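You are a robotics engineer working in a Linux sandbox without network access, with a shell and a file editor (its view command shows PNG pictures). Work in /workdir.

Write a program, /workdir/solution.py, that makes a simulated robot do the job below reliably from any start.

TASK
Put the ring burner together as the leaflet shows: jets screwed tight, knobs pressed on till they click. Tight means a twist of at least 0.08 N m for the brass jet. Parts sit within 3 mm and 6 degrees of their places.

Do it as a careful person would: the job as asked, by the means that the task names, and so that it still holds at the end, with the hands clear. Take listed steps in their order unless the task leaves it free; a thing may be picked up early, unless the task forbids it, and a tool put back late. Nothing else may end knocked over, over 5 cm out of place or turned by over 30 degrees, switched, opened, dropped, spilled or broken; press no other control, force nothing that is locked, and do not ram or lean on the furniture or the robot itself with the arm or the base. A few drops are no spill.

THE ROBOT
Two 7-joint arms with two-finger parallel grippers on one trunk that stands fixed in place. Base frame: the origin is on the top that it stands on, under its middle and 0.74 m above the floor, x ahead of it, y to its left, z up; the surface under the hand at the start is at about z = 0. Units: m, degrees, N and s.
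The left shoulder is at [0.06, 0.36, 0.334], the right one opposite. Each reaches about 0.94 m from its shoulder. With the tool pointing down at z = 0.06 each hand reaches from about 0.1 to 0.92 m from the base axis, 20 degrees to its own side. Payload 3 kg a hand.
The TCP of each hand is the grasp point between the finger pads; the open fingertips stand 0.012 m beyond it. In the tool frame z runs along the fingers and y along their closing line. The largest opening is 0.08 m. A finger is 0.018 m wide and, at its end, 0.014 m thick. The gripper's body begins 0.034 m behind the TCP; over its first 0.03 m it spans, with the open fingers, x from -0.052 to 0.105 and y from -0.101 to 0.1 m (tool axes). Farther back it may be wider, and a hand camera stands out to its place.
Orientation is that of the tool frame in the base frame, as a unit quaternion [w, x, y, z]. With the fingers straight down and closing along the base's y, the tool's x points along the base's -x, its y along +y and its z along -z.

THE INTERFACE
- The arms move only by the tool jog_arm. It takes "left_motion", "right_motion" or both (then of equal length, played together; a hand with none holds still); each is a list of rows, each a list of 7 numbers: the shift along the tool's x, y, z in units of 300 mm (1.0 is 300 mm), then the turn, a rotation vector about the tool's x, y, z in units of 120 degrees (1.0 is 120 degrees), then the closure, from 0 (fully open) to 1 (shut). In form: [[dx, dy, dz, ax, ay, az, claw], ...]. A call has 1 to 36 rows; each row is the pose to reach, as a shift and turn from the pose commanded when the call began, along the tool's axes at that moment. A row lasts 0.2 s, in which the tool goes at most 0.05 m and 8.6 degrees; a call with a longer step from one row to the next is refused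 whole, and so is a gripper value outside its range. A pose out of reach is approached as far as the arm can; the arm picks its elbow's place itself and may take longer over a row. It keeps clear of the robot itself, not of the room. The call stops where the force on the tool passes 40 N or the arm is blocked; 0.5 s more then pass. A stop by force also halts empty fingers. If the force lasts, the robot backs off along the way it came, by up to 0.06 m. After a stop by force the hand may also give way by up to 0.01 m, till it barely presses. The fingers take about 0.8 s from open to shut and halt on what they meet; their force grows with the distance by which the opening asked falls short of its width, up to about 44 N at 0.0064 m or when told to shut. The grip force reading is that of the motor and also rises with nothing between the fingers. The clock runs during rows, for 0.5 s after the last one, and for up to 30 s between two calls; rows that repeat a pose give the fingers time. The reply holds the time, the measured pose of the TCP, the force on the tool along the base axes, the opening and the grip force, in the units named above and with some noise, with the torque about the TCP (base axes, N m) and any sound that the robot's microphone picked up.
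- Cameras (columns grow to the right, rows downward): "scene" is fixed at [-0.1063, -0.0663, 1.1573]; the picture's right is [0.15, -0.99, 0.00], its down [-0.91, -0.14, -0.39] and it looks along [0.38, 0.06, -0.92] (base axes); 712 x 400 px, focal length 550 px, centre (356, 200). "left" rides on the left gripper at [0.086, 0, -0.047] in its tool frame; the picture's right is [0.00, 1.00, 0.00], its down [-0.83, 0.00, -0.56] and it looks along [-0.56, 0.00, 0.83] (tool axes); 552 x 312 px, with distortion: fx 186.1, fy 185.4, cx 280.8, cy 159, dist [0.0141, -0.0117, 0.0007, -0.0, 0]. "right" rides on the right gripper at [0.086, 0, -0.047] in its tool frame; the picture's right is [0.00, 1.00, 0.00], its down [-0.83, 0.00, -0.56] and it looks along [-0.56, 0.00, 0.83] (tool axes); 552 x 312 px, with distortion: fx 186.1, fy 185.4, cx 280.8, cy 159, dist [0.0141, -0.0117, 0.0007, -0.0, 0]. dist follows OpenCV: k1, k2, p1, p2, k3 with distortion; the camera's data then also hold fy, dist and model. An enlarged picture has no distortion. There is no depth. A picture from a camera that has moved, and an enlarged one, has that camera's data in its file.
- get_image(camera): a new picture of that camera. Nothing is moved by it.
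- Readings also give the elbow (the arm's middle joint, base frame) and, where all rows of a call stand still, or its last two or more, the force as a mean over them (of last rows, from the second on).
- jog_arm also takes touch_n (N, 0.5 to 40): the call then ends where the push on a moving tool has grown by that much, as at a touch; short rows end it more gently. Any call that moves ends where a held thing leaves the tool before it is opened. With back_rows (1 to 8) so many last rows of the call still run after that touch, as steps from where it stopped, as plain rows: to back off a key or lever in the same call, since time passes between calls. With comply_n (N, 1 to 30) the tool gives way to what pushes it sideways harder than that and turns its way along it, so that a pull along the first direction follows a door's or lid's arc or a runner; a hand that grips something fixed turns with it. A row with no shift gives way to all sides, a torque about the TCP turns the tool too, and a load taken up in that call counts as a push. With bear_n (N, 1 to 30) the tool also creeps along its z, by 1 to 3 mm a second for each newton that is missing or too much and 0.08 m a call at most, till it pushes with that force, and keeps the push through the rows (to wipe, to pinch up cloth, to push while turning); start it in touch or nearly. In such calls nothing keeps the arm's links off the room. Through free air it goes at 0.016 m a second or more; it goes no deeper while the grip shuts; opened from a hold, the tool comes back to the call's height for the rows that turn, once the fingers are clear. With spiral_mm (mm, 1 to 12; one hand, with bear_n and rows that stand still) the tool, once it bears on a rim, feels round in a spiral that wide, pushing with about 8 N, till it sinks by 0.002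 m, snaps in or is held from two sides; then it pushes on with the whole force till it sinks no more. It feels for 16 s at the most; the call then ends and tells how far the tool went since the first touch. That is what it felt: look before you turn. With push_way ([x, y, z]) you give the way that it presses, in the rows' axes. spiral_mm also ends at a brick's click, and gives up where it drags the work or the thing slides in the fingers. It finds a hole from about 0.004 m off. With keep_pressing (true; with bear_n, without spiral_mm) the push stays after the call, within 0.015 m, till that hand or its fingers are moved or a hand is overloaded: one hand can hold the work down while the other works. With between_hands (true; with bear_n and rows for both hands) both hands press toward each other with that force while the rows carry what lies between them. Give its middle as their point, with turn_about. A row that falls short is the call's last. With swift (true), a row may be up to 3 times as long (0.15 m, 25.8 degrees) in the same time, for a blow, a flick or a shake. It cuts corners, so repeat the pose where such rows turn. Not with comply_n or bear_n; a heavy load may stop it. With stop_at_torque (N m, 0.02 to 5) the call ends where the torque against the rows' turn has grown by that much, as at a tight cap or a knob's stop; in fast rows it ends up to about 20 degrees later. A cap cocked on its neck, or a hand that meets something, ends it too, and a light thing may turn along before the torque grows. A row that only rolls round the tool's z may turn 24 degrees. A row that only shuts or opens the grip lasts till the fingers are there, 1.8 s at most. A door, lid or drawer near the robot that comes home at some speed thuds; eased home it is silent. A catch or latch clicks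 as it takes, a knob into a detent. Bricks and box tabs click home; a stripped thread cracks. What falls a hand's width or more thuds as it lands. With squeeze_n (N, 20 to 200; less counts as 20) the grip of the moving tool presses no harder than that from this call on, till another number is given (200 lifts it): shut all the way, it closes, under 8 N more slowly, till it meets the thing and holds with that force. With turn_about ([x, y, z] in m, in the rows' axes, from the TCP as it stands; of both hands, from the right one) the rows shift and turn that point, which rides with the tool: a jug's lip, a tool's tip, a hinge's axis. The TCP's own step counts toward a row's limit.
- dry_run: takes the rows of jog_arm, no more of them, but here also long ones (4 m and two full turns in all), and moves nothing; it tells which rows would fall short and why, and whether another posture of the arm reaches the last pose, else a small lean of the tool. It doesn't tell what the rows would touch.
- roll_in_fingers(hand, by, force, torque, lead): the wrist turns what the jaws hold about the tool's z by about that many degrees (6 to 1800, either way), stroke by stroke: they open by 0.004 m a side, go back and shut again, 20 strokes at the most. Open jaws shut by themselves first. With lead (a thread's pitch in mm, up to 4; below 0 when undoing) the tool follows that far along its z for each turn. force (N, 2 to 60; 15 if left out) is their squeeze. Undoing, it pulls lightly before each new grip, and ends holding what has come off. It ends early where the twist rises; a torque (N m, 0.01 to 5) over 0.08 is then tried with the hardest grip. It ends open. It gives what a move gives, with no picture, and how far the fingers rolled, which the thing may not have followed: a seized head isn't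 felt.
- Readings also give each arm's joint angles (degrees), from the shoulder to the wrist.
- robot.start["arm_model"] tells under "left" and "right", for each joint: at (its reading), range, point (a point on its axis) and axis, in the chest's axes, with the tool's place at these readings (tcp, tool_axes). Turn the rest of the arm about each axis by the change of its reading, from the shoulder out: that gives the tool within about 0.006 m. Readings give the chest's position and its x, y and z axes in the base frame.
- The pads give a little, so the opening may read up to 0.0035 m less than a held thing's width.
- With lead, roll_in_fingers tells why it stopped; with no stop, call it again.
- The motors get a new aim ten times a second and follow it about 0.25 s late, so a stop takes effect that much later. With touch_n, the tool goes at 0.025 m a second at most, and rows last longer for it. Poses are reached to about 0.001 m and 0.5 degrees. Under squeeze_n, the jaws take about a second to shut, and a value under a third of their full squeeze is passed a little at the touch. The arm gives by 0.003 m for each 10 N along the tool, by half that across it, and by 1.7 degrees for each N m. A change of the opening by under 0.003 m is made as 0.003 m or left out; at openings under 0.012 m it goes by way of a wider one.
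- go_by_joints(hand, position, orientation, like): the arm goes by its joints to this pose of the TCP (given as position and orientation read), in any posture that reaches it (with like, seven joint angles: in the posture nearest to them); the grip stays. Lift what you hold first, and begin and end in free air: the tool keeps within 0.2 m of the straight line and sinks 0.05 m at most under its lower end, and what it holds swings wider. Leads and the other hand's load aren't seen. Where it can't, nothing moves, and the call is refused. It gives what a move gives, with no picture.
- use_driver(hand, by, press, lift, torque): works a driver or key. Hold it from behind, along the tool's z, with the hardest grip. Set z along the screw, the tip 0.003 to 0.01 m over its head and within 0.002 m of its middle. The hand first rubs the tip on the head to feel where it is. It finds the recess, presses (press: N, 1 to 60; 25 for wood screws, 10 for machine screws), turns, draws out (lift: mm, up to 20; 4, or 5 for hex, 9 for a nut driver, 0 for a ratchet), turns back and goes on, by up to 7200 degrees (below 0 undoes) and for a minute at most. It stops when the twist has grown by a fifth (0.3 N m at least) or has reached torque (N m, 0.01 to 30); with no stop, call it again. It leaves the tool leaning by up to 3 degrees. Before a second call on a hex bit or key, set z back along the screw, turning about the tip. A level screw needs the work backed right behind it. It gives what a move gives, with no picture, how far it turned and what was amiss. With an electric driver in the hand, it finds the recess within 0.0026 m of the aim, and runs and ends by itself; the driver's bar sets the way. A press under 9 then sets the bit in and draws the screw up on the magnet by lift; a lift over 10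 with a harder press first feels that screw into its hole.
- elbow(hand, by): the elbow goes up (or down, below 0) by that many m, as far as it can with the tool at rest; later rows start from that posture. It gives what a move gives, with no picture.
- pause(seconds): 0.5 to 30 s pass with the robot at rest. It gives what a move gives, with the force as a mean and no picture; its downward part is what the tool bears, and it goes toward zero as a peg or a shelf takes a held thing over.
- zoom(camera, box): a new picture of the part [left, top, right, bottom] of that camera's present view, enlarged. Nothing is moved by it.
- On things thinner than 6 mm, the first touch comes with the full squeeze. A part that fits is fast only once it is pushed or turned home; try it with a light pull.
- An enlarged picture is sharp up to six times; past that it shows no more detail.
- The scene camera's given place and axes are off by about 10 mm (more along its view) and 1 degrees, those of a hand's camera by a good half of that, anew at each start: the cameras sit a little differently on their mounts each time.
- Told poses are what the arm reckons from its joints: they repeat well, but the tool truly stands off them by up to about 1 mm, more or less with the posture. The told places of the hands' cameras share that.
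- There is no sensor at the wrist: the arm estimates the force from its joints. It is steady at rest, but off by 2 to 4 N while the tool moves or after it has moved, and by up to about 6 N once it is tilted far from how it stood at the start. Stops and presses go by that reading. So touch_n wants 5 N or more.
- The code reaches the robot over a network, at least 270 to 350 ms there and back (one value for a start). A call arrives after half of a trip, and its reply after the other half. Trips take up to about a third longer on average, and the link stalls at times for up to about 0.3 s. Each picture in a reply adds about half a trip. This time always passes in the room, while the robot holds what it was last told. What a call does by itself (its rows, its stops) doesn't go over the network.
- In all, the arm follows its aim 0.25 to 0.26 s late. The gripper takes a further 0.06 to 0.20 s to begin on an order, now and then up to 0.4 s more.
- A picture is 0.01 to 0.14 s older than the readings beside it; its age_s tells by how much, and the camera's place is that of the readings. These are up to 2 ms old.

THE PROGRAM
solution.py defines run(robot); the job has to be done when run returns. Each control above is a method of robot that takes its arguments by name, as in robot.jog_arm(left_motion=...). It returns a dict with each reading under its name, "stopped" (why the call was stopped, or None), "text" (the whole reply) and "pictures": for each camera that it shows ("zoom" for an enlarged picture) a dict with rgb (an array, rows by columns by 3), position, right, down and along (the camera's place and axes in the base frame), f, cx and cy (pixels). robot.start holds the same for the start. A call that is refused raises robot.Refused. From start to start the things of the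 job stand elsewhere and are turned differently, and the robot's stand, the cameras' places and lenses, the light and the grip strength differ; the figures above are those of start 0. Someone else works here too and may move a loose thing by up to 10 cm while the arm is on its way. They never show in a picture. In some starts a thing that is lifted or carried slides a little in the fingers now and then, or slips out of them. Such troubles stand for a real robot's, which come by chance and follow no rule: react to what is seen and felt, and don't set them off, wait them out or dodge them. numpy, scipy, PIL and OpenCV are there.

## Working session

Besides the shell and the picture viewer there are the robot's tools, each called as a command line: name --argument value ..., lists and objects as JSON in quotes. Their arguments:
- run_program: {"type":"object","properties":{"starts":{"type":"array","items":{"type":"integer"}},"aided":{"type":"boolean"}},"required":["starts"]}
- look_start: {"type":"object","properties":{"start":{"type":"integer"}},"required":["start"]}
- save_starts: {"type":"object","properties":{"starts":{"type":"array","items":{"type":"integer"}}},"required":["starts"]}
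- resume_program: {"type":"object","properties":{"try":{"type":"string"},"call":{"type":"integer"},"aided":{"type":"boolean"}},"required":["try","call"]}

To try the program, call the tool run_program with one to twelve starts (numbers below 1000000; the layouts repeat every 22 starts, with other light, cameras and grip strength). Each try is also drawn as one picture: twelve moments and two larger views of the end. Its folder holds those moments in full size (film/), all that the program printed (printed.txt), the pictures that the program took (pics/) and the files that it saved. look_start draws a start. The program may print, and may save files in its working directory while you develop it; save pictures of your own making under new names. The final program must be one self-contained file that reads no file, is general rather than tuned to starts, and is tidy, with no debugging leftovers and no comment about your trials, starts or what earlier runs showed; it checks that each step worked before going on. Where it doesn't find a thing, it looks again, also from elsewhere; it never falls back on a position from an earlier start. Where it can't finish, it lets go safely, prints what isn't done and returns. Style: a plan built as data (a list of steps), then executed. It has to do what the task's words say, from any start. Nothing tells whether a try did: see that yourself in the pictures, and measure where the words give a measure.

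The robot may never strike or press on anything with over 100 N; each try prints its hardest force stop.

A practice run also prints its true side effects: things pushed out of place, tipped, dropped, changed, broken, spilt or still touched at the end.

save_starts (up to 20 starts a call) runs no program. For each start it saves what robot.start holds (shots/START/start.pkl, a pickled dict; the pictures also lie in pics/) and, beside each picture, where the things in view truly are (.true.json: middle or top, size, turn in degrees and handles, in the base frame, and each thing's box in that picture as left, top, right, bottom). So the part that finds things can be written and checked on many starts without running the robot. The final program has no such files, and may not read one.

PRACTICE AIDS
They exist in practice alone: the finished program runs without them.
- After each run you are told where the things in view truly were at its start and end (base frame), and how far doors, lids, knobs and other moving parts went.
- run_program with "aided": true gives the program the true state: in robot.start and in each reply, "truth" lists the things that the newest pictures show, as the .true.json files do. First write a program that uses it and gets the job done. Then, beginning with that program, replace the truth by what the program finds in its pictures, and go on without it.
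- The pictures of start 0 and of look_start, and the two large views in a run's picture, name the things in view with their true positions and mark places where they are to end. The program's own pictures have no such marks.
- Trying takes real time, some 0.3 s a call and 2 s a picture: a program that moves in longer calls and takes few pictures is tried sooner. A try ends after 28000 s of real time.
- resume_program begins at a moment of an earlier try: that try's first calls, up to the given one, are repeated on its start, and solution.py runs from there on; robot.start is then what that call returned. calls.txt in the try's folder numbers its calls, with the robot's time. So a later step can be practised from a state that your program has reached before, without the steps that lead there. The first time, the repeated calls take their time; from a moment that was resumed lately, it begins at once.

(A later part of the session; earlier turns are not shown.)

```bash
cd /workdir && cat src/d_vision.py src/e_arm.py
```

```text
# ---------------------------------------------------------------- pictures

HUES = {"red": (-20, 9), "copper": (9, 30), "brass": (30, 60)}
MARGIN = 32
GRID = 1.5 * MM


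def square(count):
    """All whole steps in a plane up to that many each way."""
    return np.indices((2 * count + 1,) * 2).reshape(2, -1).T - count


def blurred(image, sigma):
    return cv2.GaussianBlur(image, (0, 0), sigma)


class View:
    """A picture of a hand camera, reduced to its edges and its colours."""

    def __init__(self, picture, arm):
        axes = Rotation.from_matrix(np.c_[picture["right"], picture["down"], picture["along"]]).as_matrix()
        self.told, self.arm, self.gap = pose(picture["position"], axes), arm, arm.gap
        self.tool = self.told @ inverse(CAMERA)
        self.focus, self.centre = picture["f"], np.array([picture["cx"], picture["cy"]]) - 0.5
        self.size = np.array(picture["rgb"].shape[1::-1])
        self.hand = [(FINGER, self.tool @ T) for T in finger_places(arm.gap)] + [(PALM, self.tool)]
        self.balls = arm.links.balls(arm.q)[UPPER_BALLS]
        image = blurred(picture["rgb"].astype(np.float32), 1.0)
        self.find_edges(2.2 * image - 1.2 * image.mean(2, keepdims=True))
        self.find_colours(image)
        self.fields = {}

    def find_edges(self, image):
        across, down = (cv2.Sobel(image, -1, dx, 1 - dx, scale=1 / 8) for dx in (1, 0))
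        xx, xy, yy = ((a * b).mean(2) for a, b in ((across, across), (across, down), (down, down)))
        slope = np.sqrt((xx + yy + np.hypot(xx - yy, 2 * xy)) / 2)
        heading = np.arctan2(blurred(2 * xy, 1.0), blurred(xx - yy, 1.0)) / 2
        rows, columns = np.indices(slope.shape, np.float32)
        before, after, far_before, far_after = (
            cv2.remap(slope, columns + step * np.cos(heading), rows + step * np.sin(heading), cv2.INTER_LINEAR,
                      borderMode=cv2.BORDER_REPLICATE) for step in (-1, 1, -3, 3))
        light = np.sqrt(image.mean(2) + 10)
        sharpness = (slope - np.minimum(far_before, far_after)) / light
        grain = np.median(slope / light) + 0.01
        weight = np.clip((sharpness / grain - 1.5) / 4, 0, 1)
        ridge = (slope > before) & (slope >= after) & (weight > 0)
        ridge[:3] = ridge[-3:] = ridge[:, :3] = ridge[:, -3:] = False
        self.headings, self.weights = heading[ridge], weight[ridge]
        offset = (before - after)[ridge] / (2 * (before + after - 2 * slope)[ridge])
        self.edgels = np.c_[columns[ridge] + offset * np.cos(self.headings), rows[ridge] + offset * np.sin(self.headings)]

    def find_colours(self, image):
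        hue, saturation, value = cv2.split(cv2.cvtColor(image, cv2.COLOR_RGB2HSV))
        hue = (hue + 180) % 360 - 180
        vivid = (saturation > 0.42) & (saturation * value > 14)
        self.colours = {name: vivid & (hue >= low) & (hue < high) for name, (low, high) in HUES.items()}
        self.colours["grey"] = ~vivid
        around = cv2.morphologyEx(value, cv2.MORPH_CLOSE, np.ones((51, 51), np.uint8))
        self.colours["black"] = ~vivid & (value < 0.5 * around)

    @property
    def camera(self):
        return self.told @ self.arm.mount

    @property
    def eye(self):
        return self.camera[:3, 3]

    def project(self, points):
        seen = apply(inverse(self.camera), points)
        return self.centre + self.focus * seen[..., :2] / np.maximum(seen[..., 2:], 5 * MM)

    def cast(self, pixels, height):
        """The points at that height which the pixels show."""
        rays = np.insert((pixels - self.centre) / self.focus, 2, 1, axis=-1) @ self.camera[:3, :3].T
        return self.eye + rays * (height - self.eye[2]) / np.minimum(rays[..., 2:], -0.05)

    def scale(self, point):
        """Pixels for each metre at the point."""
        return self.focus / np.linalg.norm(point - self.eye)

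    def holds(self, points, border=4):
        pixels = self.project(points)
        return np.all((pixels >= border) & (pixels < self.size - border), axis=-1)

    def sees(self, points, bodies):
        """Which points are in the picture and not behind the bodies or the robot."""
        seen = self.holds(points)
        way, far = unit(points - self.eye), np.linalg.norm(points - self.eye, axis=1)
        along = np.clip(way @ (self.balls - self.eye).T, 0, far[:, None])
        misses = np.linalg.norm(self.eye + along[..., None] * way[:, None] - self.balls, axis=2)
        seen &= (misses > BALL_RADIUS[UPPER_BALLS]).all(1)
        for shape, T in self.hand + list(bodies):
            back = inverse(T)
            seen[seen] = ~shape.hides(apply(back, points[seen]), apply(back, self.eye))
        return seen

    def outline(self, shape, T, bodies):
        """Points and tangents, in the shape's frame, of those of its edges that this picture can show."""
        thin = max(1, int(2.5 / (shape.step * self.scale(apply(T, shape.middle)))))
        points, tangents = shape.edges(apply(inverse(T), self.eye), thin)
        seen = self.sees(apply(T, points), bodies)
        return points[seen], tangents[seen]

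    def draw(self, T, points, tangents):
        """Pixels, normals' headings and foreshortening of a shape's edge points."""
        points, tangents = apply(T, points), tangents @ T[:3, :3].T
        pixels = self.project(points)
        way = self.project(points + 0.1 * MM * tangents) - pixels
        along = np.sum(tangents * unit(points - self.eye), axis=1)
        return pixels, np.arctan2(-way[:, 0], way[:, 1]), np.sqrt(np.maximum(1 - along ** 2, 0))

    def field(self, cell):
        """The edges on a grid of that many pixels, as complex numbers with their doubled heading."""
        if cell not in self.fields:
            grid = np.zeros((*self.size[::-1], 2), np.float32)
            columns, rows = np.round(self.edgels).astype(int).T
            grid[rows, columns] = self.weights[:, None] * np.c_[np.cos(2 * self.headings), np.sin(2 * self.headings)]
            sigma = 0.3 + 0.6 * cell
            grid = (2.7 * sigma * blurred(grid, sigma))[::cell, ::cell] @ np.array([1, 1j], np.complex64)
            self.fields[cell] = np.pad(grid / np.maximum(1, np.abs(grid)), 2 * MARGIN)
        return self.fields[cell]

    def answers(self, pixels, headings, lengths, cell, shifts):
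        """For each shift on the grid, how many of the edge points the picture bears out."""
        field = self.field(cell)
        at = np.clip(np.round(pixels / cell).astype(int) + 2 * MARGIN, MARGIN, np.array(field.shape[::-1]) - MARGIN - 1)
        strides = np.array([1, field.shape[1]])
        found = field.ravel()[at @ strides + (shifts @ strides)[:, None]]
        return (found @ (lengths * np.exp(-2j * headings)).astype(np.complex64)).real

    def matches(self, shape, T, outline, reach):
        """Pairs the picture's edges with a shape's: the outline's index, the error in pixels, the weight, the slope."""
        pixels, headings, _ = self.draw(T, *outline)
        points, scale = apply(T, outline[0]), self.scale(apply(T, shape.middle))
        reach, spacing = max(reach * scale, 1.3), max(shape.step * scale, 2.5)
        near = np.all((self.edgels > pixels.min(0) - reach) & (self.edgels < pixels.max(0) + reach), axis=1)
        edgels, found = self.edgels[near], self.headings[near]
        lever = 1.2 * np.hypot(reach, spacing)
        tree = cKDTree(np.c_[pixels, lever * np.cos(2 * headings), lever * np.sin(2 * headings)])
        index = tree.query(np.c_[edgels, lever * np.cos(2 * found), lever * np.sin(2 * found)], 4)[1]
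        normals = np.c_[np.cos(headings), np.sin(headings)]
        offsets = edgels[:, None] - pixels[index]
        errors = np.sum(offsets * normals[index], axis=2)
        aside = np.maximum(np.sum(offsets ** 2, axis=2) - errors ** 2, 0) / spacing ** 2
        misfit = (errors / reach) ** 2 + aside ** 2 + (2 * np.sin(found[:, None] - headings[index])) ** 2
        best = np.arange(len(index)), misfit.argmin(1)
        weights = self.weights[near] * np.maximum(1 - misfit[best], 0) ** 2 / (2 + 20 * (0.1 * MM * scale) ** 2)
        slopes = np.stack([np.sum((self.project(points + 1e-5 * way) - pixels) * normals, axis=1) / 1e-5
                           for way in np.eye(3)], -1)
        return index[best], errors[best], weights, slopes[index[best]]

    def covered(self, shape, T):
        """The pixels on or close to the shape."""
        pixels = np.indices(self.size[::-1] // 4)[::-1].reshape(2, -1).T * 4 + 1.5
        hit = shape.hides(apply(inverse(T), self.cast(pixels, -20 * MM)), apply(inverse(T), self.eye))
        hit = cv2.dilate(hit.reshape(self.size[::-1] // 4).astype(np.uint8), np.ones((3, 3)))
        return cv2.resize(hit, tuple(map(int, self.size)), interpolation=cv2.INTER_NEAREST) > 0

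    def explain(self, shape, T, colours=()):
        """Takes out what a known body accounts for: its edges, and all that has its colours within its outline."""
        pixels, headings, _ = self.draw(T, *shape.edges(apply(inverse(T), self.eye)))
        reach = max(2.0, 0.8 * shape.step * self.scale(apply(T, shape.middle)))
        known = cKDTree(np.c_[pixels, reach * np.cos(2 * headings), reach * np.sin(2 * headings)])
        keep = known.query(np.c_[self.edgels, reach * np.cos(2 * self.headings), reach * np.sin(2 * self.headings)],
                           distance_upper_bound=reach)[0] > reach
        covered = self.covered(shape, T) if colours else None
        for name in colours:
            own = cv2.dilate(self.colours[name].astype(np.uint8), np.ones((3, 3))) & covered
            keep &= own[tuple(np.round(self.edgels).astype(int).T[::-1])] == 0
            self.colours[name] = self.colours[name] & ~covered
        self.edgels, self.headings, self.weights = self.edgels[keep], self.headings[keep], self.weights[keep]
        self.fields = {}

    def hints(self, colour):
        """For each pixel, how many pixels away something of that colour is."""
        mask = self.colours[colour].astype(np.uint8)
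        if colour == "grey":
            edges = np.zeros(mask.shape, np.float32)
            edges[tuple(np.round(self.edgels).astype(int).T[::-1])] = self.weights ** 2
            scale = MM * self.scale(self.cast(self.centre, 0))
            mask &= blurred(edges, 6 * scale) * scale > 0.04
        return cv2.distanceTransform(1 - cv2.morphologyEx(mask, cv2.MORPH_OPEN, np.ones((4, 4))), cv2.DIST_L2, 3)


def slide(shape, T, views, reach):
    """The level shift of a pose within reach that the views bear out best, and its score."""
    middle, count = apply(T, shape.middle), 0
    shifts = np.insert(square(int(reach / GRID) + 1) * GRID, 2, 0, axis=1)
    scores = np.zeros(len(shifts))
    for view in views:
        cell = max(1, int(round(GRID * view.scale(middle))))
        pixels, headings, lengths = view.draw(T, *shape.sketch(apply(inverse(T), view.eye)))
        steps = np.clip(np.round((view.project(middle + shifts) - view.project(middle)) / cell), -MARGIN, MARGIN)
        scores += view.answers(pixels, headings, lengths, cell, steps.astype(int))
        count += lengths.sum()
    return shifted(T, shifts[scores.argmax()]), scores.max() / np.sqrt(count)


def certainty(shift, degrees, axes=np.eye(3)):
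    """The information matrix of a pose known to so many mm and degrees along and about the axes."""
    spread = np.r_[np.broadcast_to(shift, 3) * MM, np.radians(np.broadcast_to(degrees, 3))]
    frame = np.kron(np.eye(2), axes)
    return frame @ np.diag(spread ** -2.0) @ frame.T


def offset(shape, T, origin):
    """The step, as shift of the middle and turn, from the pose origin to T."""
    return np.r_[apply(T, shape.middle) - apply(origin, shape.middle), spin_vector(T[:3, :3] @ origin[:3, :3].T)]


def fit(shape, T, views, prior, bodies=(), expected=None, reaches=(3, 1.6, 0.9, 0.5)):
    """Draws a pose onto the views' edges while the prior holds it to the expected one; also gives its information."""
    expected, drawn_at = T if expected is None else expected, None
    for reach in reaches:
        for _ in range(6):
            if drawn_at is None or apart(T, drawn_at)[0] > 3 * MM or apart(T, drawn_at)[1] > 4:
                outlines, drawn_at = [(view, view.outline(shape, T, bodies)) for view in views], T
            H, g = prior.copy(), -prior @ offset(shape, T, expected)
            for view, outline in outlines:
                if len(outline[0]) > 12:
                    index, errors, weights, slopes = view.matches(shape, T, outline, reach * MM)
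                    J = np.c_[slopes, np.cross((outline[0][index] - shape.middle) @ T[:3, :3].T, slopes)]
                    H, g = H + J.T @ (J * weights[:, None]), g + J.T @ (weights * errors)
            step = 1.3 * np.linalg.solve(H, g)
            T = shifted(turned(T, spin(step[3:]), apply(T, shape.middle)), step[:3])
            if np.linalg.norm(step[:3]) + shape.radius * np.linalg.norm(step[3:]) < 0.08 * reach * MM:
                break
    return T, H


def agreement(shape, T, views, bodies=(), colour=None):
    """The share of a shape's edge points that the views bear out, their number, and how often it is taken in."""
    hits = total = cover = 0.0
    for view in views:
        points, tangents = shape.edges(apply(inverse(T), view.eye), thin=2)
        seen = view.sees(apply(T, points), bodies)
        if seen.sum() > 5:
            cell = max(1, int(round(0.45 * MM * view.scale(apply(T, shape.middle)))))
            pixels, headings, lengths = view.draw(T, points[seen], tangents[seen])
            borne_out = view.answers(pixels, headings, lengths, cell, square(1)).max()
            hits += borne_out * (tint(shape, T, view, bodies, colour) if colour else 1)
            total += lengths.sum()
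            cover += seen.mean()
    return hits / max(total, 1), total, cover


def tint(shape, T, view, bodies, colour):
    """The share of the shape's visible surface that has the colour."""
    points = shape.skin()[::max(1, len(shape.skin()) // 150)]
    points = apply(T, points[~shape.hides(points, apply(inverse(T), view.eye))])
    columns, rows = np.round(view.project(points[view.sees(points, bodies)])).astype(int).T
    return min(1.0, view.colours[colour][rows, columns].mean() / 0.65) if len(rows) else 1.0


def calibrate(arm, views, frame_at):
    """Sets the arm's camera mount from several views of the frame, and gives the frame's pose."""

    def unpack(x):
        return pose(x[:3], spin(x[3:6])), pose((*x[6:8], BOARD_TOP), spin(x[8] * Z))

    def residuals(x, sightings):
        mount, frame = unpack(x)
        return np.concatenate([W @ offset(FRAME, told @ mount @ T, frame) for told, T, W in sightings]
                              + [x[:3] / (8 * MM), x[3:6] / 0.015])

    for reach, depths in (30, range(-24, 25, 4)), (6, (0,)), (2, (0,)):
        sightings = []
        for view in views:
            T = max((slide(FRAME, shifted(frame_at, depth * MM * Z), [view], reach * MM) for depth in depths),
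                    key=lambda found: found[1])[0]
            T, H = fit(FRAME, T, [view], certainty(10, (1, 1, 3)), reaches=(6, 4, 2.5, 1.5, 0.9, 0.5))
            if agreement(FRAME, T, [view])[0] > 0.3:
                spread = np.linalg.inv(H) + np.linalg.inv(certainty(0.4, 0.06))
                sightings.append((view.told, inverse(view.camera) @ T, np.linalg.cholesky(np.linalg.inv(spread)).T))
        if len(sightings) < 3:
            raise Setback(f"the {arm.name} camera did not make out the frame")
        start = np.r_[np.zeros(6), frame_at[:2, 3], spin_vector(frame_at[:3, :3])[2]]
        arm.mount, frame_at = unpack(least_squares(residuals, start, args=(sightings,), x_scale=MM,
                                                   loss="soft_l1", f_scale=2).x)
    return frame_at
# ---------------------------------------------------------------- one arm

FULL_GAP = 80 * MM
PICTURE_SIZE, PICTURE_CENTRE, PICTURE_FOCUS = np.array([552, 312]), np.array([280.8, 159]), 186


class Setback(Exception):
    """A step did not come out as planned."""


class Refusal(Setback):
    """The robot refused a call and did not move."""


class Arm:
    """T is the tool's measured pose, aim its commanded one, and held_at the held part's pose in the tool's frame."""

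    def __init__(self, robot, name):
        self.robot, self.name = robot, name
        self.links = Linkage(robot.start["arm_model"][name], robot.start["chest position"])
        self.mount = np.eye(4)
        self.held = self.held_at = None
        self.read(robot.start)
        self.closure = float(np.clip(1 - self.gap / FULL_GAP, 0, 1))

    def read(self, reply):
        w, *xyz = reply[f"{self.name}_orientation"]
        self.T = self.aim = pose(reply[f"{self.name}_position"], Rotation.from_quat([*xyz, w]).as_matrix())
        self.q = np.radians(reply[f"{self.name}_joint angles"]) * self.links.signs
        self.gap = reply[f"{self.name}_finger_gap"]
        self.force = np.array(reply[f"{self.name}_contact_force"])

    def call(self, control, goal=None, **arguments):
        """Runs a control that should end at the goal, and watches over the held part."""
        gap = self.gap
        try:
            reply = getattr(self.robot, control)(**arguments)
        except self.robot.Refused as refusal:
            raise Refusal(f"{control} was refused: {refusal}") from None
        self.read(reply)
        if goal is not None and not reply["stopped"] and self.is_at(goal):
            self.aim = goal
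        if self.held and ("left the tool" in (reply["stopped"] or "") or self.gap < gap - 6 * MM):
            lost, self.held = self.held, None
            raise Setback(f"the {lost.kind.name} slipped out of the fingers")
        return reply

    def is_at(self, goal):
        distance, degrees = apart(self.T, goal)
        return distance < 5 * MM and degrees < 3

    def require(self, goal, reply):
        if self.aim is not goal:
            raise Setback(f"the {self.name} arm did not arrive ({(reply['stopped'] or 'out of reach').split(' (the')[0]})")

    def motion(self, path):
        steps = [np.eye(4) if T is self.aim else inverse(self.aim) @ T for T in path]
        return {f"{self.name}_motion": [
            [*map(float, step[:3, 3] / 0.3), *map(float, np.degrees(spin_vector(step[:3, :3])) / 120), self.closure]
            for step in steps]}

    def jog(self, path, **options):
        return self.call("jog_arm", None if "bear_n" in options else path[-1], **self.motion(path), **options)

    def can_reach(self, goal):
        return "fall short" not in self.robot.dry_run(**self.motion(between(self.aim, goal)))["text"]

    def glide(self, goal, step=30 * MM, step_degrees=5.0):
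        """Moves along the straight way to the goal, easing in and out."""
        distance, degrees = apart(self.aim, goal)
        count = int(np.ceil(1.5 * max(distance / step, degrees / step_degrees, 0.1)))
        path = blend(self.aim, goal, (1 - np.cos(np.pi * np.arange(1, count + 1) / count)) / 2)
        for first in range(0, count, 36):
            self.require(path[first:first + 36][-1], self.jog(path[first:first + 36]))

    def creep(self, goal, step=5 * MM):
        """Moves slowly to the goal and stops at a touch; tells whether it got there."""
        self.jog(between(self.aim, goal, step, 2)[:36], touch_n=10)
        return apart(self.T, goal)[0] < 3 * MM

    def trim(self, goal):
        """Makes up for the sag under a load."""
        for _ in range(2):
            distance, degrees = apart(self.T, goal)
            if distance > 0.9 * MM or degrees > 0.5:
                self.jog(blend(self.aim, goal @ inverse(self.T) @ self.aim, [0.8]))

    def bear(self, way, force, seconds, **options):
        """Pushes along a direction of the room with that force, for so long."""
        return self.jog([self.aim] * min(36, int(seconds / 0.2) + 1), bear_n=force,
                        push_way=(way @ self.aim[:3, :3]).tolist(), **options)

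    def swing(self, q):
        """Moves straight in the joints' space into the posture q, in legs that keep the tool near a straight line."""
        poses = self.links.tool(np.linspace(self.q, q, 9))
        goal, way = poses[-1], poses[:, :3, 3]
        bulge = np.linalg.norm(way - np.linspace(way[0], way[-1], 9), axis=1).max()
        if bulge < 0.17 and way[:, 2].min() > way[[0, -1], 2].min() - 0.035:
            *xyz, w = map(float, Rotation.from_matrix(goal[:3, :3]).as_quat())
            try:
                return self.require(goal, self.call(
                    "go_by_joints", goal, hand=self.name, position=goal[:3, 3].tolist(), orientation=[w, *xyz],
                    like=np.degrees(q * self.links.signs).tolist()))
            except Refusal:
                if np.abs(q - self.q).max() < 0.25:
                    return self.glide(goal, 15 * MM)
        self.swing((self.q + q) / 2)
        self.swing(q)

    def set_gap(self, gap):
        self.closure = float(np.clip(1 - gap / FULL_GAP, 0, 1))
        self.jog([self.aim])

    def pixels(self, points, T=None):
        """Where the points lie in the hand camera's whole picture with the tool at T."""
        seen = apply(inverse((self.T if T is None else T) @ CAMERA @ self.mount), points)
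        return PICTURE_CENTRE + PICTURE_FOCUS * seen[..., :2] / np.maximum(seen[..., 2:], 10 * MM)

    def look(self, points, border):
        """An enlarged picture that takes in the points and a border around them."""
        around = np.reshape(points, (-1, 1, 3)) + border * np.vstack([np.eye(3), -np.eye(3)])
        pixels = np.clip(self.pixels(around.reshape(-1, 3)), 0, PICTURE_SIZE)
        half = PICTURE_SIZE / 2 * max(1 / 6, *np.ptp(pixels, axis=0) / PICTURE_SIZE)
        middle = np.clip((pixels.min(0) + pixels.max(0)) / 2, half, PICTURE_SIZE - half)
        box = [int(round(edge)) for edge in (*middle - half, *middle + half)]
        return View(self.robot.zoom(camera=self.name, box=box)["pictures"]["zoom"], self)
```

```bash
cd /workdir && cat src/f_room.py src/g_search.py
```

```text
# ---------------------------------------------------------------- keeping clear

FAR = 40 * MM
TRAVEL_HEIGHT = 0.17
WALL = Shape([block(705, 900, -1500, 1500, 0, 1500)], step=100)
UNSEEN = Shape([Prism([[(520, 0), (680, 280), (800, 280), (800, 0)]], (-700, 700), ON_EDGE)], step=100)
POLE = Shape([block(-100, 92, -28, 28, 60, 128), Lathe([(0, 0), (48, 0), (48, 110), (28, 110), (28, 950), (0, 950)])],
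             step=30)
FOOT = Shape([Prism([[(74, -40), (74, 40), (25, 97), (-20, 97), (-155, 75), (-155, -75), (-20, -97), (25, -97)]],
                    (0, 18)), Lathe([(0, 0), (70, 0), (58, 100), (56, 200), (0, 200)])], step=20)


def clearance(points, bodies, radii=0.0):
    """The least distance, up to FAR, from each set of points or balls to the placed shapes."""
    gaps = np.full(points.shape[:-1], FAR)
    radii = np.broadcast_to(radii, gaps.shape)
    low, high = points.reshape(-1, 3).min(0), points.reshape(-1, 3).max(0)
    for shape, T in bodies:
        middle = apply(T, shape.middle)
        if np.linalg.norm(middle - np.clip(middle, low, high)) < shape.radius + radii.max() + FAR:
            near = np.linalg.norm(points - middle, axis=-1) < shape.radius + radii + FAR
            gaps[near] = np.minimum(gaps[near], shape.distance(apply(inverse(T), points[near])) - radii[near])
    return gaps.min(-1)


def finger_points(gap):
    return np.vstack([apply(T, FINGER.skin(3.5 * MM)) for T in finger_places(gap)])


def finger_corners(gap):
    return np.array(list(itertools.product((-9 * MM, 9 * MM), (-gap / 2, gap / 2), (12 * MM,))))


@dataclass(eq=False)
class Thing:
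    """A part; it has no pose while it is held or lost."""
    kind: "Kind"
    T: np.ndarray
    fitted: bool = False


class Room:
    """The two arms among everything that they must not hit."""

    def __init__(self, robot):
        self.arms = [Arm(robot, "left"), Arm(robot, "right")]
        self.fixtures = [(WALL, np.eye(4)), (POLE, np.eye(4))]
        self.fixtures += [(FOOT, pose(arm.links.shoulder * (1, 1, 0))) for arm in self.arms]
        self.board = self.frame = None
        self.holders, self.things = [], []
        self.shunned = []

    def other(self, arm):
        return self.arms[arm is self.arms[0]]

    def bodies(self, *left_out):
        if self.frame is None:
            return self.fixtures + [(UNSEEN, np.eye(4))]
        return (self.fixtures + [(LEAFLET, self.board), (BOARD, self.board)] + [(FRAME, self.frame)][FRAME in left_out:]
                + [(HOLDER, T) for T in self.holders]
                + [(thing.kind.shape, thing.T) for thing in self.things if thing.T is not None and thing not in left_out])

    @staticmethod
    def parked(arm):
        return np.radians([75 * arm.links.side, -15, 0, 130, 0, 65, 0])

    def arm_clearance(self, arm, q, beside=None):
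        """How far the links keep from the room, from each other and from the other arm in the posture beside."""
        balls = arm.links.balls(q)
        moving = BALL_LINK >= 1
        links = moving & ~HAND_BALLS
        other = self.other(arm)
        others = other.links.balls(self.parked(other) if beside is None else beside)
        across = np.linalg.norm(balls[:, moving, None] - others, axis=-1) - BALL_RADIUS[moving, None] - BALL_RADIUS
        return np.min([arm.links.own_clearance(balls), across.min((1, 2)) - 10 * MM,
                       clearance(balls[:, links], self.bodies(), BALL_RADIUS[links]),
                       (balls[:, links, 2] - BALL_RADIUS[links]).min(1) - 20 * MM], axis=0)

    def postures(self, arm, targets):
        """The easiest posture for each target and its cost, which is infinite where there is none."""
        q, reached = arm.links.postures(targets)
        costs = np.full(reached.shape, np.inf)
        if reached.any():
            room, play = self.arm_clearance(arm, q[reached]), arm.links.play(q[reached])
            twist = np.abs(q[reached][:, [2, 4]]).sum(1) + 0.2 * np.abs(q[reached][:, 6])
            stretch = np.maximum(1.5 - q[reached][:, 3], 0)
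            costs[reached] = np.where((room > 8 * MM) & (play > 4) & (stretch < 0.7), twist + 8 * stretch
                                      + 3 * (1 - room / FAR) + 3 * np.maximum(1 - play / 20, 0), np.inf)
        best = costs.argmin(1)
        return q[np.arange(len(q)), best], costs.min(1)

    @staticmethod
    def load_points(arm):
        """Points on the hand and on what it holds, in the tool's frame."""
        load = [apply(arm.held_at, arm.held.kind.shape.skin()[::2])] if arm.held else []
        return np.vstack([PALM.skin(10 * MM), finger_points(arm.gap)[::2], *load])

    def straight(self, arm, q, goal, points):
        """The posture in which a straight move from q to the goal ends, or None where that way isn't clear."""
        postures = arm.links.trace(q, between(arm.links.tool(q), goal, 15 * MM))
        if postures is None or arm.links.play(postures[1:]).min() < 2:
            return None
        rooms = self.arm_clearance(arm, postures), clearance(apply_all(arm.links.tool(postures), points), self.bodies())
        return postures[-1] if all(room.min() > min(room[0], 8 * MM) - 3 * MM for room in rooms) else None

    def raised(self, arm, q, points):
        """The posture at travelling height that a straight move from q leads to, or None."""
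        T = arm.links.tool(q)
        rise = TRAVEL_HEIGHT - apply(T, points)[:, 2].min()
        if rise < 5 * MM:
            return q
        outward = unit((T[:3, 3] - arm.links.shoulder) * (1, 1, 0))
        for lean in (0, 0.3, -0.3, 0.7):
            end = self.straight(arm, q, shifted(T, rise * (Z + lean * outward)), points)
            if end is not None:
                return end
        return None

    def leeway(self, arm, q, points):
        """How far the arm and the points that ride on its tool keep from everything, and the tool's tilt."""
        poses = arm.links.tool(q)
        hand = apply_all(poses, points)
        return (np.min([self.arm_clearance(arm, q, self.other(arm).q), clearance(hand, self.bodies()),
                        hand[..., 2].min(1) - TRAVEL_HEIGHT + 45 * MM], axis=0),
                np.degrees(np.arccos(np.clip(-poses[:, 2, 2], -1, 1))))

    def route(self, arm, start, end, points):
        """Postures to swing through from start to end."""
        ends, points = np.array([start, end]), points[::3]
        spare, tilts = self.leeway(arm, ends, points)
        steepest = tilts.max() + (arm.held.kind.sway if arm.held else 45)

        def free(q):
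            room, tilt = self.leeway(arm, q, points)
            needed = (spare - 3 * MM + 15 * MM * np.abs(q[:, None] - ends).max(2)).min(1)
            return (room > np.minimum(needed, 20 * MM)) & (tilt < steepest) & (arm.links.play(q) > 1)

        def linked(a, b):
            return free(np.linspace(a, b, int(np.degrees(np.abs(b - a).max()) / 4) + 3)[1:-1]).all()

        if linked(start, end):
            return [end]
        chance = np.random.default_rng(len(self.shunned))
        stops = start + (end - start) * np.clip(chance.uniform(-0.1, 1.1, (400, 1)) + chance.normal(0, 0.15, (400, 7)), 0, 1)
        stops[:, 1:6] += chance.uniform(0, 1.2, (400, 1)).clip(0, 1) * (self.parked(arm) - stops)[:, 1:6]
        stops += chance.normal(0, 0.2, (400, 3)) @ [(1, 0, 0, 0, 0, 0, 1), (0, 1, 0, -1, 0, 0, 0), (0, 0, 0, 1, 0, -1, 0)]
        stops = stops[free(stops)]
        firsts, lasts = [], []
        for stop in stops[np.argsort(np.linalg.norm(stops[:, None] - ends, axis=2).sum(1))][::2][:120]:
            first, last = linked(start, stop), linked(stop, end)
            if first and last:
                return [stop, end]
            firsts, lasts = firsts + [stop] * first.item(), lasts + [stop] * last.item()
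        for a, b in itertools.product(firsts[::3][:12], lasts[::3][:12]):
            if linked(a, b):
                return [a, b, end]
        raise Setback(f"the {arm.name} arm finds no clear way")

    def rise(self, arm):
        q = self.raised(arm, arm.q, self.load_points(arm))
        if q is None:
            raise Setback(f"the {arm.name} arm has no room to rise")
        if q is not arm.q:
            arm.glide(arm.links.tool(q))

    def park(self, arm):
        if np.abs(arm.q - self.parked(arm)).max() > 0.2:
            self.rise(arm)
            for stop in self.route(arm, arm.q, self.parked(arm), self.load_points(arm)):
                arm.swing(stop)

    def travel(self, arm, q, gap=None):
        """Takes the arm to the posture q, over everything unless it is close by; empty fingers go to the gap."""
        self.park(self.other(arm))
        regrip = gap is not None and abs(gap - arm.gap) > 2 * MM
        if np.abs(q - arm.q).max() < 0.35 and not regrip:
            if self.straight(arm, arm.q, arm.links.tool(q), self.load_points(arm)) is not None:
                return arm.glide(arm.links.tool(q), 15 * MM)
        self.rise(arm)
        if regrip:
            arm.set_gap(gap)
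        points = self.load_points(arm)
        above = self.raised(arm, q, points)
        if above is None:
            raise Setback(f"the {arm.name} arm has no room to come down")
        for stop in self.route(arm, arm.q, above, points):
            arm.swing(stop)
        if above is not q:
            arm.glide(arm.links.tool(q), 20 * MM)

    def station(self, arm, eye, points):
        """Brings the hand camera to the eye point, turned so that it sees the points past the fingers."""
        turns = [pointing_down(yaw, tilt) for yaw in range(0, 360, 15) for tilt in (-35, -25, -15, 0, 15, 30)]
        poses = np.array([pose(eye - R @ CAMERA[:3, 3], R) for R in turns])
        spread = np.array([np.abs((arm.pixels(points, T) - (280, 120)) / (260, 120)).max() for T in poses])
        poses, spread = poses[np.argsort(spread)[:48]], np.sort(spread)[:48]
        q, costs = self.postures(arm, poses)
        costs += 6 * spread
        costs[clearance(apply_all(poses, self.load_points(arm)), self.bodies()) < 20 * MM] = np.inf
        if not np.isfinite(costs.min()):
            raise Setback(f"the {arm.name} camera can't get there")
        self.travel(arm, q[costs.argmin()], FULL_GAP)
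# ---------------------------------------------------------------- finding things

CELL = 20 * MM
# A way of resting: the orientation, how many degrees the tilt may be off it, and how much to believe in it.
Attitude = namedtuple("Attitude", "R play belief")
Guess = namedtuple("Guess", "score T attitude")
LEVEL, OVERTURNED = Attitude(np.eye(3), 0.3, 1.0), Attitude(turn(Y, 180), 3, 0.75)


def attitudes(R, step, play, belief):
    return [Attitude(turn(Z, yaw) @ R, play, belief) for yaw in range(0, 360, step)]


SMALL_ATTITUDES = (LEVEL, OVERTURNED, *attitudes(turn(Y, 20), 45, 8, 0.87), *attitudes(turn(Y, 90), 15, 4, 1.0))
RING_ATTITUDES = (LEVEL, OVERTURNED, *attitudes(turn(Y, 6), 90, 4, 0.9))
FLAT_ATTITUDES = [a for roll in (0, 90, -90) for a in attitudes(turn(X, roll), 12, 2 if roll else 0.4, 0.8 if roll else 1)]


def find_frame(views):
    """Roughly where the frame stands, from the pattern of its brass studs and stems."""
    marks = []
    for view in views:
        _, _, stats, middles = cv2.connectedComponentsWithStats(view.colours["brass"].astype(np.uint8))
        for area, point in zip(stats[1:, cv2.CC_STAT_AREA], view.cast(middles[1:], 40 * MM)):
            if 150 < area / (MM * view.scale(point)) ** 2 < 900:
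                marks.append(point * (1, 1, 0))
    pattern, guesses = np.c_[STUDS + STEMS, np.zeros(5)] * MM, []
    for a, b in itertools.permutations(marks, 2):
        if abs(np.linalg.norm(b - a) - np.linalg.norm(pattern[2] - pattern[1])) < 12 * MM:
            T = pose((a + b) / 2, np.c_[np.cross(unit(b - a), Z), unit(b - a), Z])
            guesses.append((cKDTree(marks).query(apply(T, pattern))[0].max(), shifted(T, BOARD_TOP * Z)))
    miss, T = min(guesses, key=lambda guess: guess[0], default=(np.inf, None))
    return T if miss < 14 * MM else None


def floors(places, bodies):
    """The points above these places of the table on which something could rest."""
    columns = np.insert(places, 2, 0, axis=1)[:, None] + np.arange(-1, 150, 2)[:, None] * MM * Z
    solid = (clearance(columns[..., None, :], bodies) < 0) | (columns[..., 2] < 0)
    top = solid[:, :-8] & ~np.any([solid[:, k:k - 8 or None] for k in range(1, 9)], axis=0)
    return columns[:, :-8][top] + MM * Z


def resting(shape, R, point):
    """The pose with that orientation in which the shape rests above the point."""
    return pose(point - (*R[:2] @ shape.middle, (shape.creases[0] @ R[2]).min()), R)


def guesses(kind, views, spots):
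    """Scored first guesses at the poses of things of that kind that rest near the spots."""
    shape, hints = kind.shape, [view.hints(kind.colour) for view in views]
    probes = shape.skin()[::len(shape.skin()) // 40]
    for attitude in kind.attitudes:
        rest = resting(shape, attitude.R, np.zeros(3))
        shown, hinted = np.zeros((2, len(spots), len(views)), bool)
        for index, (view, away) in enumerate(zip(views, hints)):
            near = view.holds(spots, -shape.radius * view.scale(view.cast(view.centre, 0)))
            points = spots[near, None] + apply(rest, probes)
            inside = view.holds(points)
            columns, rows = np.moveaxis(np.clip(view.project(points), 0, view.size - 1).astype(int), -1, 0)
            close = away[rows, columns] < 0.7 * CELL * view.focus / np.linalg.norm(points - view.eye, axis=-1)
            shown[near, index] = inside.mean(1) > 0.4
            hinted[near, index] = shown[near, index] & ((close & inside).sum(1) > 0.8 * inside.sum(1))
        for index in np.flatnonzero(hinted.sum(1) > 0.3 * shown.sum(1)):
            T, score = slide(shape, shifted(rest, spots[index]), itertools.compress(views, hinted[index]), 0.55 * CELL)
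            yield Guess(score * attitude.belief, T, attitude)


def showing(views, shape, T):
    return [view for view in views if view.holds(apply(T, shape.creases[0][::20])).mean() > 0.3]


def headroom(shape, T, bodies):
    """How far a pose floats above what could carry it; below zero where it sinks in."""
    skin = apply(T, shape.skin())
    return min(clearance(skin, bodies), skin[:, 2].min())


def settle(kind, guess, views, bodies):
    """Fits a guess to the views, resting on something; gives the fitted guess and the share of its edges seen."""
    shape, play, views = kind.shape, guess.attitude.play, showing(views, kind.shape, guess.T)
    T = fit(shape, guess.T, views, certainty((8, 8, 0.5 + 0.3 * play), (play, play, 10)), bodies)[0]
    if play > 1:
        T = fit(shape, shifted(T, -headroom(shape, T, bodies) * Z), views, certainty((8, 8, 0.5), (play, play, 10)),
                bodies, reaches=(1.6, 0.9, 0.5))[0]
    share, count, cover = agreement(shape, T, views, bodies, kind.colour)
    share *= abs(headroom(shape, T, bodies)) < 4 * MM
    return Guess(share * np.sqrt(count) * guess.attitude.belief, T, guess.attitude), share * min(1.0, cover / 0.6)


def unlike(kind, A, B):
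    degrees = angle(A[:3, 2], B[:3, 2]) if len(kind.turns) > 1 else apart(A, B)[1]
    return degrees > 17 or abs(A[2, 3] - B[2, 3]) > 6 * MM


def turned_right(kind, T, views, bodies):
    """Settles a round thing's turn about its axis: by its holes, or else with its y axis level."""
    shape, axis = kind.shape, T[:3, 2] * (-1 if kind.reversible and T[2, 2] < 0 else 1)
    if shape.bores and views:
        views = showing(views, shape, T)
        T = max((T @ mm(R=turn(Z, degrees)) for degrees in range(0, 180, 2)), key=lambda U: slide(shape, U, views, 0)[1])
        return fit(shape, T, views, certainty((2, 2, 0.5), (0.5, 0.5, 3)), bodies)[0]
    if len(kind.turns) <= 2:
        return T
    heading = np.degrees(np.arctan2(axis[1], axis[0])) if np.hypot(*axis[:2]) > 0.02 else 0
    R = swing(turn(Z, heading) @ turn(Y, angle(axis, Z)) @ Z, axis) @ turn(Z, heading) @ turn(Y, angle(axis, Z))
    return pose(apply(T, shape.middle * Z) - R @ (shape.middle * Z), R)


def explain(views, kind, T):
    for view in views:
        if view.holds(apply(T, kind.shape.creases[0])).any():
            view.explain(kind.shape, T, {"grey": ["black"], "black": []}.get(kind.colour, [kind.colour]))


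def search(kind, count, views, places, bodies, expected=None):
    """The poses of up to so many things of that kind near the places; the views no longer show them afterwards."""
    shape, bodies, found, misses = kind.shape, list(bodies), [], 0
    spots = np.vstack([floors(places + step, bodies) - (*step, 0) for step in CELL * square(1)[[1, 3, 4, 5, 7]]])
    ranked = sorted(guesses(kind, views, np.unique(spots.round(4), axis=0)), key=lambda guess: -guess.score)
    while ranked and len(found) < count and misses < 6:
        middles = np.array([apply(guess.T, shape.middle) for guess in ranked])
        near = np.linalg.norm(middles - middles[0], axis=1) < min(shape.radius, 25 * MM)
        rivals = []
        for guess in itertools.compress(ranked, near):
            if (len(rivals) < 7 and guess.score > 0.6 * ranked[0].score
                    and all(unlike(kind, guess.T, rival.T) for rival in rivals)):
                rivals.append(guess)
        ranked = list(itertools.compress(ranked, ~near))
        if expected is not None and np.linalg.norm(apply(expected, shape.middle) - middles[0]) < 2 * CELL:
            nearest = min(kind.attitudes, key=lambda attitude: angle(attitude.R[:, 2], expected[:3, 2]))
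            rivals.append(Guess(0, expected, nearest._replace(belief=1.1 * nearest.belief)))
        best, share = max((settle(kind, rival, views, bodies) for rival in rivals), key=lambda pair: pair[0].score)
        if share < (0.3 if kind.colour == "grey" else 0.18):
            misses += 1
            continue
        found.append(turned_right(kind, best.T, views, bodies))
        bodies.append((shape, found[-1]))
        explain(views, kind, found[-1])
        ranked = [guess for guess in ranked if clearance(apply(guess.T, shape.skin()[::7]), bodies[-1:]) > 0]
    return found
```

```bash
cd /workdir && cat src/h_moves.py src/j_plan.py
```

```text
# ---------------------------------------------------------------- choosing grips and ways

HOVER = 55 * MM
TABLE = np.stack(np.meshgrid(np.arange(0.04, 0.72, CELL), np.arange(-0.84, 0.76, CELL)), -1).reshape(-1, 2)
ANY_LEAN = [lean for lean in range(-175, 181, 5) if abs(lean) <= 70 or lean % 15 == 0]
UPRIGHT, LYING = 0, 90
# The tool comes to the hover pose in the posture q and goes on to the final pose with its fingers at the gap.
Move = namedtuple("Move", "cost arm q hover final gap width")


def grip_poses(grip):
    """Tool poses in a part's frame, and what each costs."""
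    found = [(mm(R=turn(Z, degrees))
              @ mm(0, side, tip + 6 * abs(np.cos(np.radians(lean))) + 9 * abs(np.sin(np.radians(lean))),
                   turn(Y, 180 + lean)) @ mm(z=-6), abs(lean) / 15 + 1.5 * grip.tips.index(tip))
             for lean, tip, side, degrees in itertools.product(grip.leans, grip.tips, grip.sides, grip.approaches)]
    return map(np.array, zip(*found))


def raised_by(poses, heights):
    poses = poses.copy()
    poses[:, 2, 3] += heights
    return poses


def hand_costs(poses, gap, bodies, own=(), least=0.7):
    """What it costs that the hand comes near things at these poses; infinite where it touches them or its own part."""
    fingers, costs = finger_points(gap), np.zeros(len(poses))
    tips = fingers[:, 2] > 7 * MM
    for points, needed, ample in (fingers[tips], least, 0.7), (PALM.skin(10 * MM), 3, 15), (fingers[~tips], least, 5):
        for chunk in np.array_split(np.flatnonzero(np.isfinite(costs)), len(poses) // 200 + 1):
            if len(chunk):
                placed = apply_all(poses[chunk], points)
                room = np.minimum(clearance(placed, bodies), placed[..., 2].min(1)) / MM
                free = np.minimum(room, clearance(placed, own) / MM) > needed
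                costs[chunk] += np.where(free, 3 * np.maximum(1 - room / ample, 0), np.inf)
    return costs


def moves(room, arms, finals, backs, costs, gap, width):
    """The moves that reach the cheaper final poses from their hover poses (so far back), the best first."""
    chosen = np.argsort(costs)[:min(72, np.isfinite(costs).sum())]
    finals, costs, found = finals[chosen], costs[chosen], []
    hovers = finals.copy()
    hovers[:, :3, 3] += backs[chosen]
    for arm in arms if len(chosen) else ():
        q, strain = room.postures(arm, finals)
        q, reached = arm.links.follow(q, hovers)
        good = np.isfinite(strain) & reached & (arm.links.play(q) > 4) & (room.arm_clearance(arm, q) > 8 * MM)
        for index in np.flatnonzero(good):
            way = np.abs(q[index] - arm.q).max()
            misses = [apart(move.final, finals[index]) for move in room.shunned if move.arm is arm]
            cost = costs[index] + strain[index] + min(2.0, 3 * way) + 0.15 * way
            cost += 6 * sum(distance < 25 * MM and degrees < 20 for distance, degrees in misses)
            found.append(Move(cost, arm, q[index], hovers[index], finals[index], gap, width))
    return sorted(found, key=lambda move: move.cost)


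def picks(room, kind, T, grip, bodies, price=lambda held_at: 0.0):
    """Moves that bring the open fingers round a part at T; the price of a hold says how well it serves later."""
    poses, costs = grip_poses(grip)
    finals = T @ poses
    possible = (finals[:, 2, 2] < -0.5) & (np.abs(finals[:, 2, 1]) < (0.45 if abs(T[2, 2]) > 0.7 else 0.15))
    finals, costs = finals[possible], costs[possible] + 4 * np.abs(finals[possible, 2, 1])
    lifts = np.array([0, 1.5, 3, 4.5][:2 if T[2, 2] > 0.99 else 4])
    finals = np.vstack([raised_by(finals, lift * MM) for lift in lifts])
    costs = (costs + lifts[:, None]).ravel() + [price(inverse(final) @ T) for final in finals]
    usable = np.isfinite(costs)
    for margin, extra in (5, 0), (2.5, 2):
        gap = (grip.width + 2 * margin) * MM
        total = costs[usable] + extra + hand_costs(finals[usable], gap, bodies, [(kind.shape, T)])
        yield from moves(room, room.arms, finals[usable], -HOVER * finals[usable, :3, 2], total, gap, grip.width * MM)


def seatings(room, arm, kind, held_at, width, seat, bodies):
    """Moves that put a held part on its seat."""
    if angle(held_at[:3, 2], -Z) > max(abs(lean) for grip in kind.grips for lean in grip.leans) + 5:
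        return []
    finals = np.array([seat @ mm(R=turn(Z, degrees)) @ inverse(held_at) for degrees in kind.turns])
    gap, backs = width + kind.slack * MM, np.tile((kind.entry + 22) * MM * Z, (len(finals), 1))
    costs = hand_costs(raised_by(finals, kind.stop * MM), gap, bodies, least=-1.2)
    return moves(room, [arm], finals, backs, costs, gap, width)


def righting(kind, held_at, aim):
    """The tool's tilt that sets a held part down nearest to the aimed tilt, and how far it stays off it."""
    hand = np.vstack([finger_corners(0), PALM.creases[0]])
    tilts = np.arange(-55, 56, 2.5)
    ups = np.c_[np.sin(np.radians(tilts)), np.zeros(len(tilts)), -np.cos(np.radians(tilts))]
    needed = np.where(hand[:, 2] > 0, 0.8 * MM, 6 * MM)
    free = (ups @ hand.T - needed).min(1) > (ups @ apply(held_at, kind.shape.creases[0][::5]).T).min(1)
    misses = np.where(free, np.abs(np.degrees(np.arccos(np.clip(ups @ held_at[:3, 2], -1, 1))) - aim), np.inf)
    return tilts[misses.argmin()], misses.min()


def free_spots(room, shape, near, bodies):
    """Level places on the board or the table with room around them, spread out, the nearest first."""
    spots = floors(TABLE[(TABLE[:, 0] > 0.16) & (TABLE[:, 0] < 0.52) & (np.abs(TABLE[:, 1]) < 0.66)], bodies)
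    spots = spots[spots[:, 2] < BOARD_TOP + 2 * MM]
    ring = circle(shape.radius + 10 * MM, 0, 10 * MM)[0]
    under = clearance((spots[:, None] + ring - 2 * MM * Z)[..., None, :], [(BOARD, room.board)]) < 0
    level = under.all(1) | (spots[:, 2] < 2 * MM) & ~under.any(1)
    around = np.vstack([circle(radius * shape.radius, z * MM, 10 * MM)[0] for z in (15, 60) for radius in (0.1, 0.5, 1)])
    others = [body for body in bodies if body[0] is not BOARD]
    chosen = []
    for spot in sorted(spots[level & (clearance(spots[:, None] + around, others) > 22 * MM)],
                       key=lambda spot: np.linalg.norm(spot - near)):
        if len(chosen) < 14 and all(np.linalg.norm(spot - other) > 35 * MM + 5 * MM * len(chosen) for other in chosen):
            chosen.append(spot)
    return chosen


def set_downs(room, arm, kind, held_at, width, tilt, spots, bodies):
    """Moves that put a held part down on one of the spots, with the tool at that tilt."""
    if not spots:
        return []
    finals = np.array([resting(kind.shape, pointing_down(yaw, tilt) @ held_at[:3, :3], spot) @ inverse(held_at)
                       for spot in spots for yaw in range(0, 360, 20)])
    gap = width + 10 * MM
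    costs = hand_costs(finals, gap, bodies) + 0.1 * (np.arange(len(finals)) // 18)
    return moves(room, [arm], finals, np.tile(30 * MM * Z, (len(finals), 1)), costs, gap, width)


def come_to_rest(kind, T, aim):
    """The pose that a part takes when it is let go at T, close to the aimed tilt."""
    R = swing(T[:3, 2], Z if aim == UPRIGHT else T[:3, 2] * (1, 1, 0)) @ T[:3, :3]
    ground = np.r_[apply(T, kind.shape.middle)[:2], apply(T, kind.shape.creases[0])[:, 2].min()]
    return turned_right(kind, resting(kind.shape, R, ground), [], [])


class Planner:
    """Chooses how a part gets to its seat: straight from where it lies, or by way of setting it down anew."""

    def __init__(self, room, kind, seat, bodies):
        self.room, self.kind, self.seat, self.bodies = room, kind, seat, bodies

    def open_above(self, move):
        points = np.vstack([PALM.skin(10 * MM), finger_points(move.gap)[::2]])
        return self.room.raised(move.arm, move.q, points) is not None

    def seatings(self, arm, held_at, width):
        return seatings(self.room, arm, self.kind, held_at, width, self.seat, self.bodies)

    def direct(self, T):
        """The best move that takes the part at T in a hold in which it can be seated."""
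        best, onward = None, {}
        for rank, grip in enumerate(self.kind.grips):
            if best and best.cost < 7 + 3 * rank:
                break
            for move in itertools.islice(picks(self.room, self.kind, T, grip, self.bodies), 60):
                if best and move.cost + 2 * rank > best.cost - min(onward.values()):
                    break
                held_at = inverse(move.final) @ T
                key = (move.arm, *held_at[:3, 2:].round(3).ravel(), *held_at[:3, 0].round(1) * (len(self.kind.turns) < 3))
                if key not in onward:
                    onward[key] = min((seating.cost / 2 for seating in self.seatings(move.arm, held_at, move.width)),
                                      default=np.inf)
                cost = move.cost + 2 * rank + onward[key]
                if cost < (best.cost if best else np.inf) and self.open_above(move):
                    best = move._replace(cost=cost)
        return best

    def righting_picks(self, T, aim):
        """Moves that take the part at T in a hold in which it can be set down at the aimed tilt."""

        def price(held_at):
            miss = righting(self.kind, held_at, aim)[1]
            return miss / 5 if miss < self.kind.steady - 4 else np.inf

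        grip = self.kind.grips[0]._replace(leans=ANY_LEAN if self.kind.sway > 45 else (0,))
        return filter(self.open_above, picks(self.room, self.kind, T, grip, self.bodies, price))

    def put_down(self, arm, held_at, width, aim, near, anyhow=False):
        """The best move that sets the part down at the aimed tilt, such that it can be taken on from there."""
        tilt, miss = righting(self.kind, held_at, aim)
        if miss > self.kind.steady and not anyhow:
            return None
        spots = free_spots(self.room, self.kind.shape, near, self.bodies)
        for move in set_downs(self.room, arm, self.kind, held_at, width, tilt, spots, self.bodies)[:36:4]:
            T = come_to_rest(self.kind, move.final @ held_at, aim)
            if self.open_above(move) and (anyhow or (self.direct(T) if aim == UPRIGHT
                                                     else next(self.righting_picks(T, UPRIGHT), None))):
                return move
        return None

    def indirect(self, T):
        """The best move that takes the part at T so that it can be set down in a handier way."""
        for aim in (UPRIGHT, LYING) if self.kind.sway > 45 else (UPRIGHT,):
            options = list(itertools.islice(self.righting_picks(T, aim), 12))
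            for move in options[::4] + [move for move in options if move.arm is not options[0].arm][:1]:
                if self.put_down(move.arm, inverse(move.final) @ T, move.width, aim, T[:3, 3]):
                    return move._replace(cost=move.cost + 10 + aim)
        return None
# ---------------------------------------------------------------- the plan (lengths in mm, angles in degrees)

ALL_ROUND = tuple(range(0, 360, 15))
# A family of grips: the width between the pads, how far over the part's foot the fingertips may end, how far the
# tool may lean off the part's axis, the turns about that axis at which it may come, and how far off the axis.
Grip = namedtuple("Grip", "width tips leans approaches sides", defaults=((0,), ALL_ROUND, (0,)))


def leaning(width, tips, approaches=ALL_ROUND):
    return tuple(Grip(width, tips, leans, approaches) for leans in ((0,), (-15, 15), (-30, 30)))


@dataclass(frozen=True, eq=False)
class Kind:
    name: str
    shape: Shape
    colour: str
    grips: tuple                        # the better ones first
    entry: float                        # the height over its seat at which it begins to meet its mates
    turns: tuple = ALL_ROUND            # the turns about its axis at which it sits right
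    stop: float = 0                     # the height over its seat below which the hand can't follow it
    slack: float = 7                    # how far the fingers open to let it go there
    steady: float = 26                  # set down within this tilt, it comes to rest the right way
    sway: float = 60                    # how far it may tilt on the way
    reversible: bool = False
    attitudes: tuple = SMALL_ATTITUDES


RING = dict(grips=(Grip(45, (5,), sides=(-68, 68)),), slack=3.5, sway=8, attitudes=RING_ATTITUDES)
KINDS = {kind.name: kind for kind in [
    Kind("flame ring", FLAME_RING, "brass", entry=6, stop=2, **RING),
    Kind("flame cap", CAP, "brass", (Grip(56, (5.5,)),), entry=5, stop=1.5, slack=3),
    Kind("collar", COLLAR, "copper", leaning(43.6, (2,)), entry=60, stop=17, reversible=True),
    Kind("knob", KNOB, "red", leaning(33.5, (2,)), entry=12),
    Kind("jet", JET, "brass", (Grip(17, (2,)),), entry=8.5),
    Kind("burner ring", BURNER_RING, "grey", entry=7.5, turns=(0, 180), **RING),
    Kind("tube", TUBE, "grey", leaning(36, (30, 18, 8)), entry=32),
    Kind("cup", CUP, "grey", leaning(56, (2,)), entry=7.5),
    Kind("pan support", SUPPORT, "black", (*leaning(10, (66,), (180,)), Grip(10, (66,), (0, -15, 15), (0,)),
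                                           Grip(21, (36,), (-65, -55, -45, 45, 55, 65), (90, 270))),
         entry=27, turns=(0,), attitudes=FLAT_ATTITUDES)]}

# A step fastens a part of a kind on its seat in the frame, where it rests on the parts of the steps named as mates.
Step = namedtuple("Step", "name kind seat mates fasten")


def build_plan():
    studs = dict(zip(("middle", "right", "left"), STUDS))
    rows = [(f"{side} jet", "jet", mm(*at, 28), (), Job.screw) for side, at in studs.items()]
    rows += [(f"{side} tube", "tube", mm(*at, 20), (), Job.set_in) for side, at in studs.items()]
    rows += [(f"{side} collar", "collar", mm(*at, 23), (f"{side} tube",), Job.slip_over) for side, at in studs.items()]
    rows += [("cup", "cup", mm(z=75.4), ("middle tube",), Job.set_in),
             ("burner ring", "burner ring", mm(z=75.4), ("right tube", "left tube"), Job.set_in),
             ("flame ring", "flame ring", mm(z=87.4), ("burner ring",), Job.set_in),
             ("flame cap", "flame cap", mm(z=87.7), ("cup",), Job.set_in)]
    rows += [(f"pan support {number}", "pan support", at @ mm(z=35), (), Job.set_in)
             for number, at in enumerate(SOCKETS, 1)]
    rows += [(f"{side} knob", "knob", mm(*at, 36), (), Job.press) for side, at in zip(("right", "left"), STEMS)]
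    return [Step(name, KINDS[kind], seat, mates, fasten) for name, kind, seat, mates, fasten in rows]


def run(robot):
    plan = build_plan()
    job = Job(robot, plan)
    try:
        for step in plan:
            job.carry_out(step)
    except Setback as setback:
        print(f"Stopped: {setback}.")
    job.withdraw()
    undone = [step.name for step in plan if step.name not in job.done]
    print(f"Not done: {', '.join(undone)}." if undone else "The burner is put together.")
```

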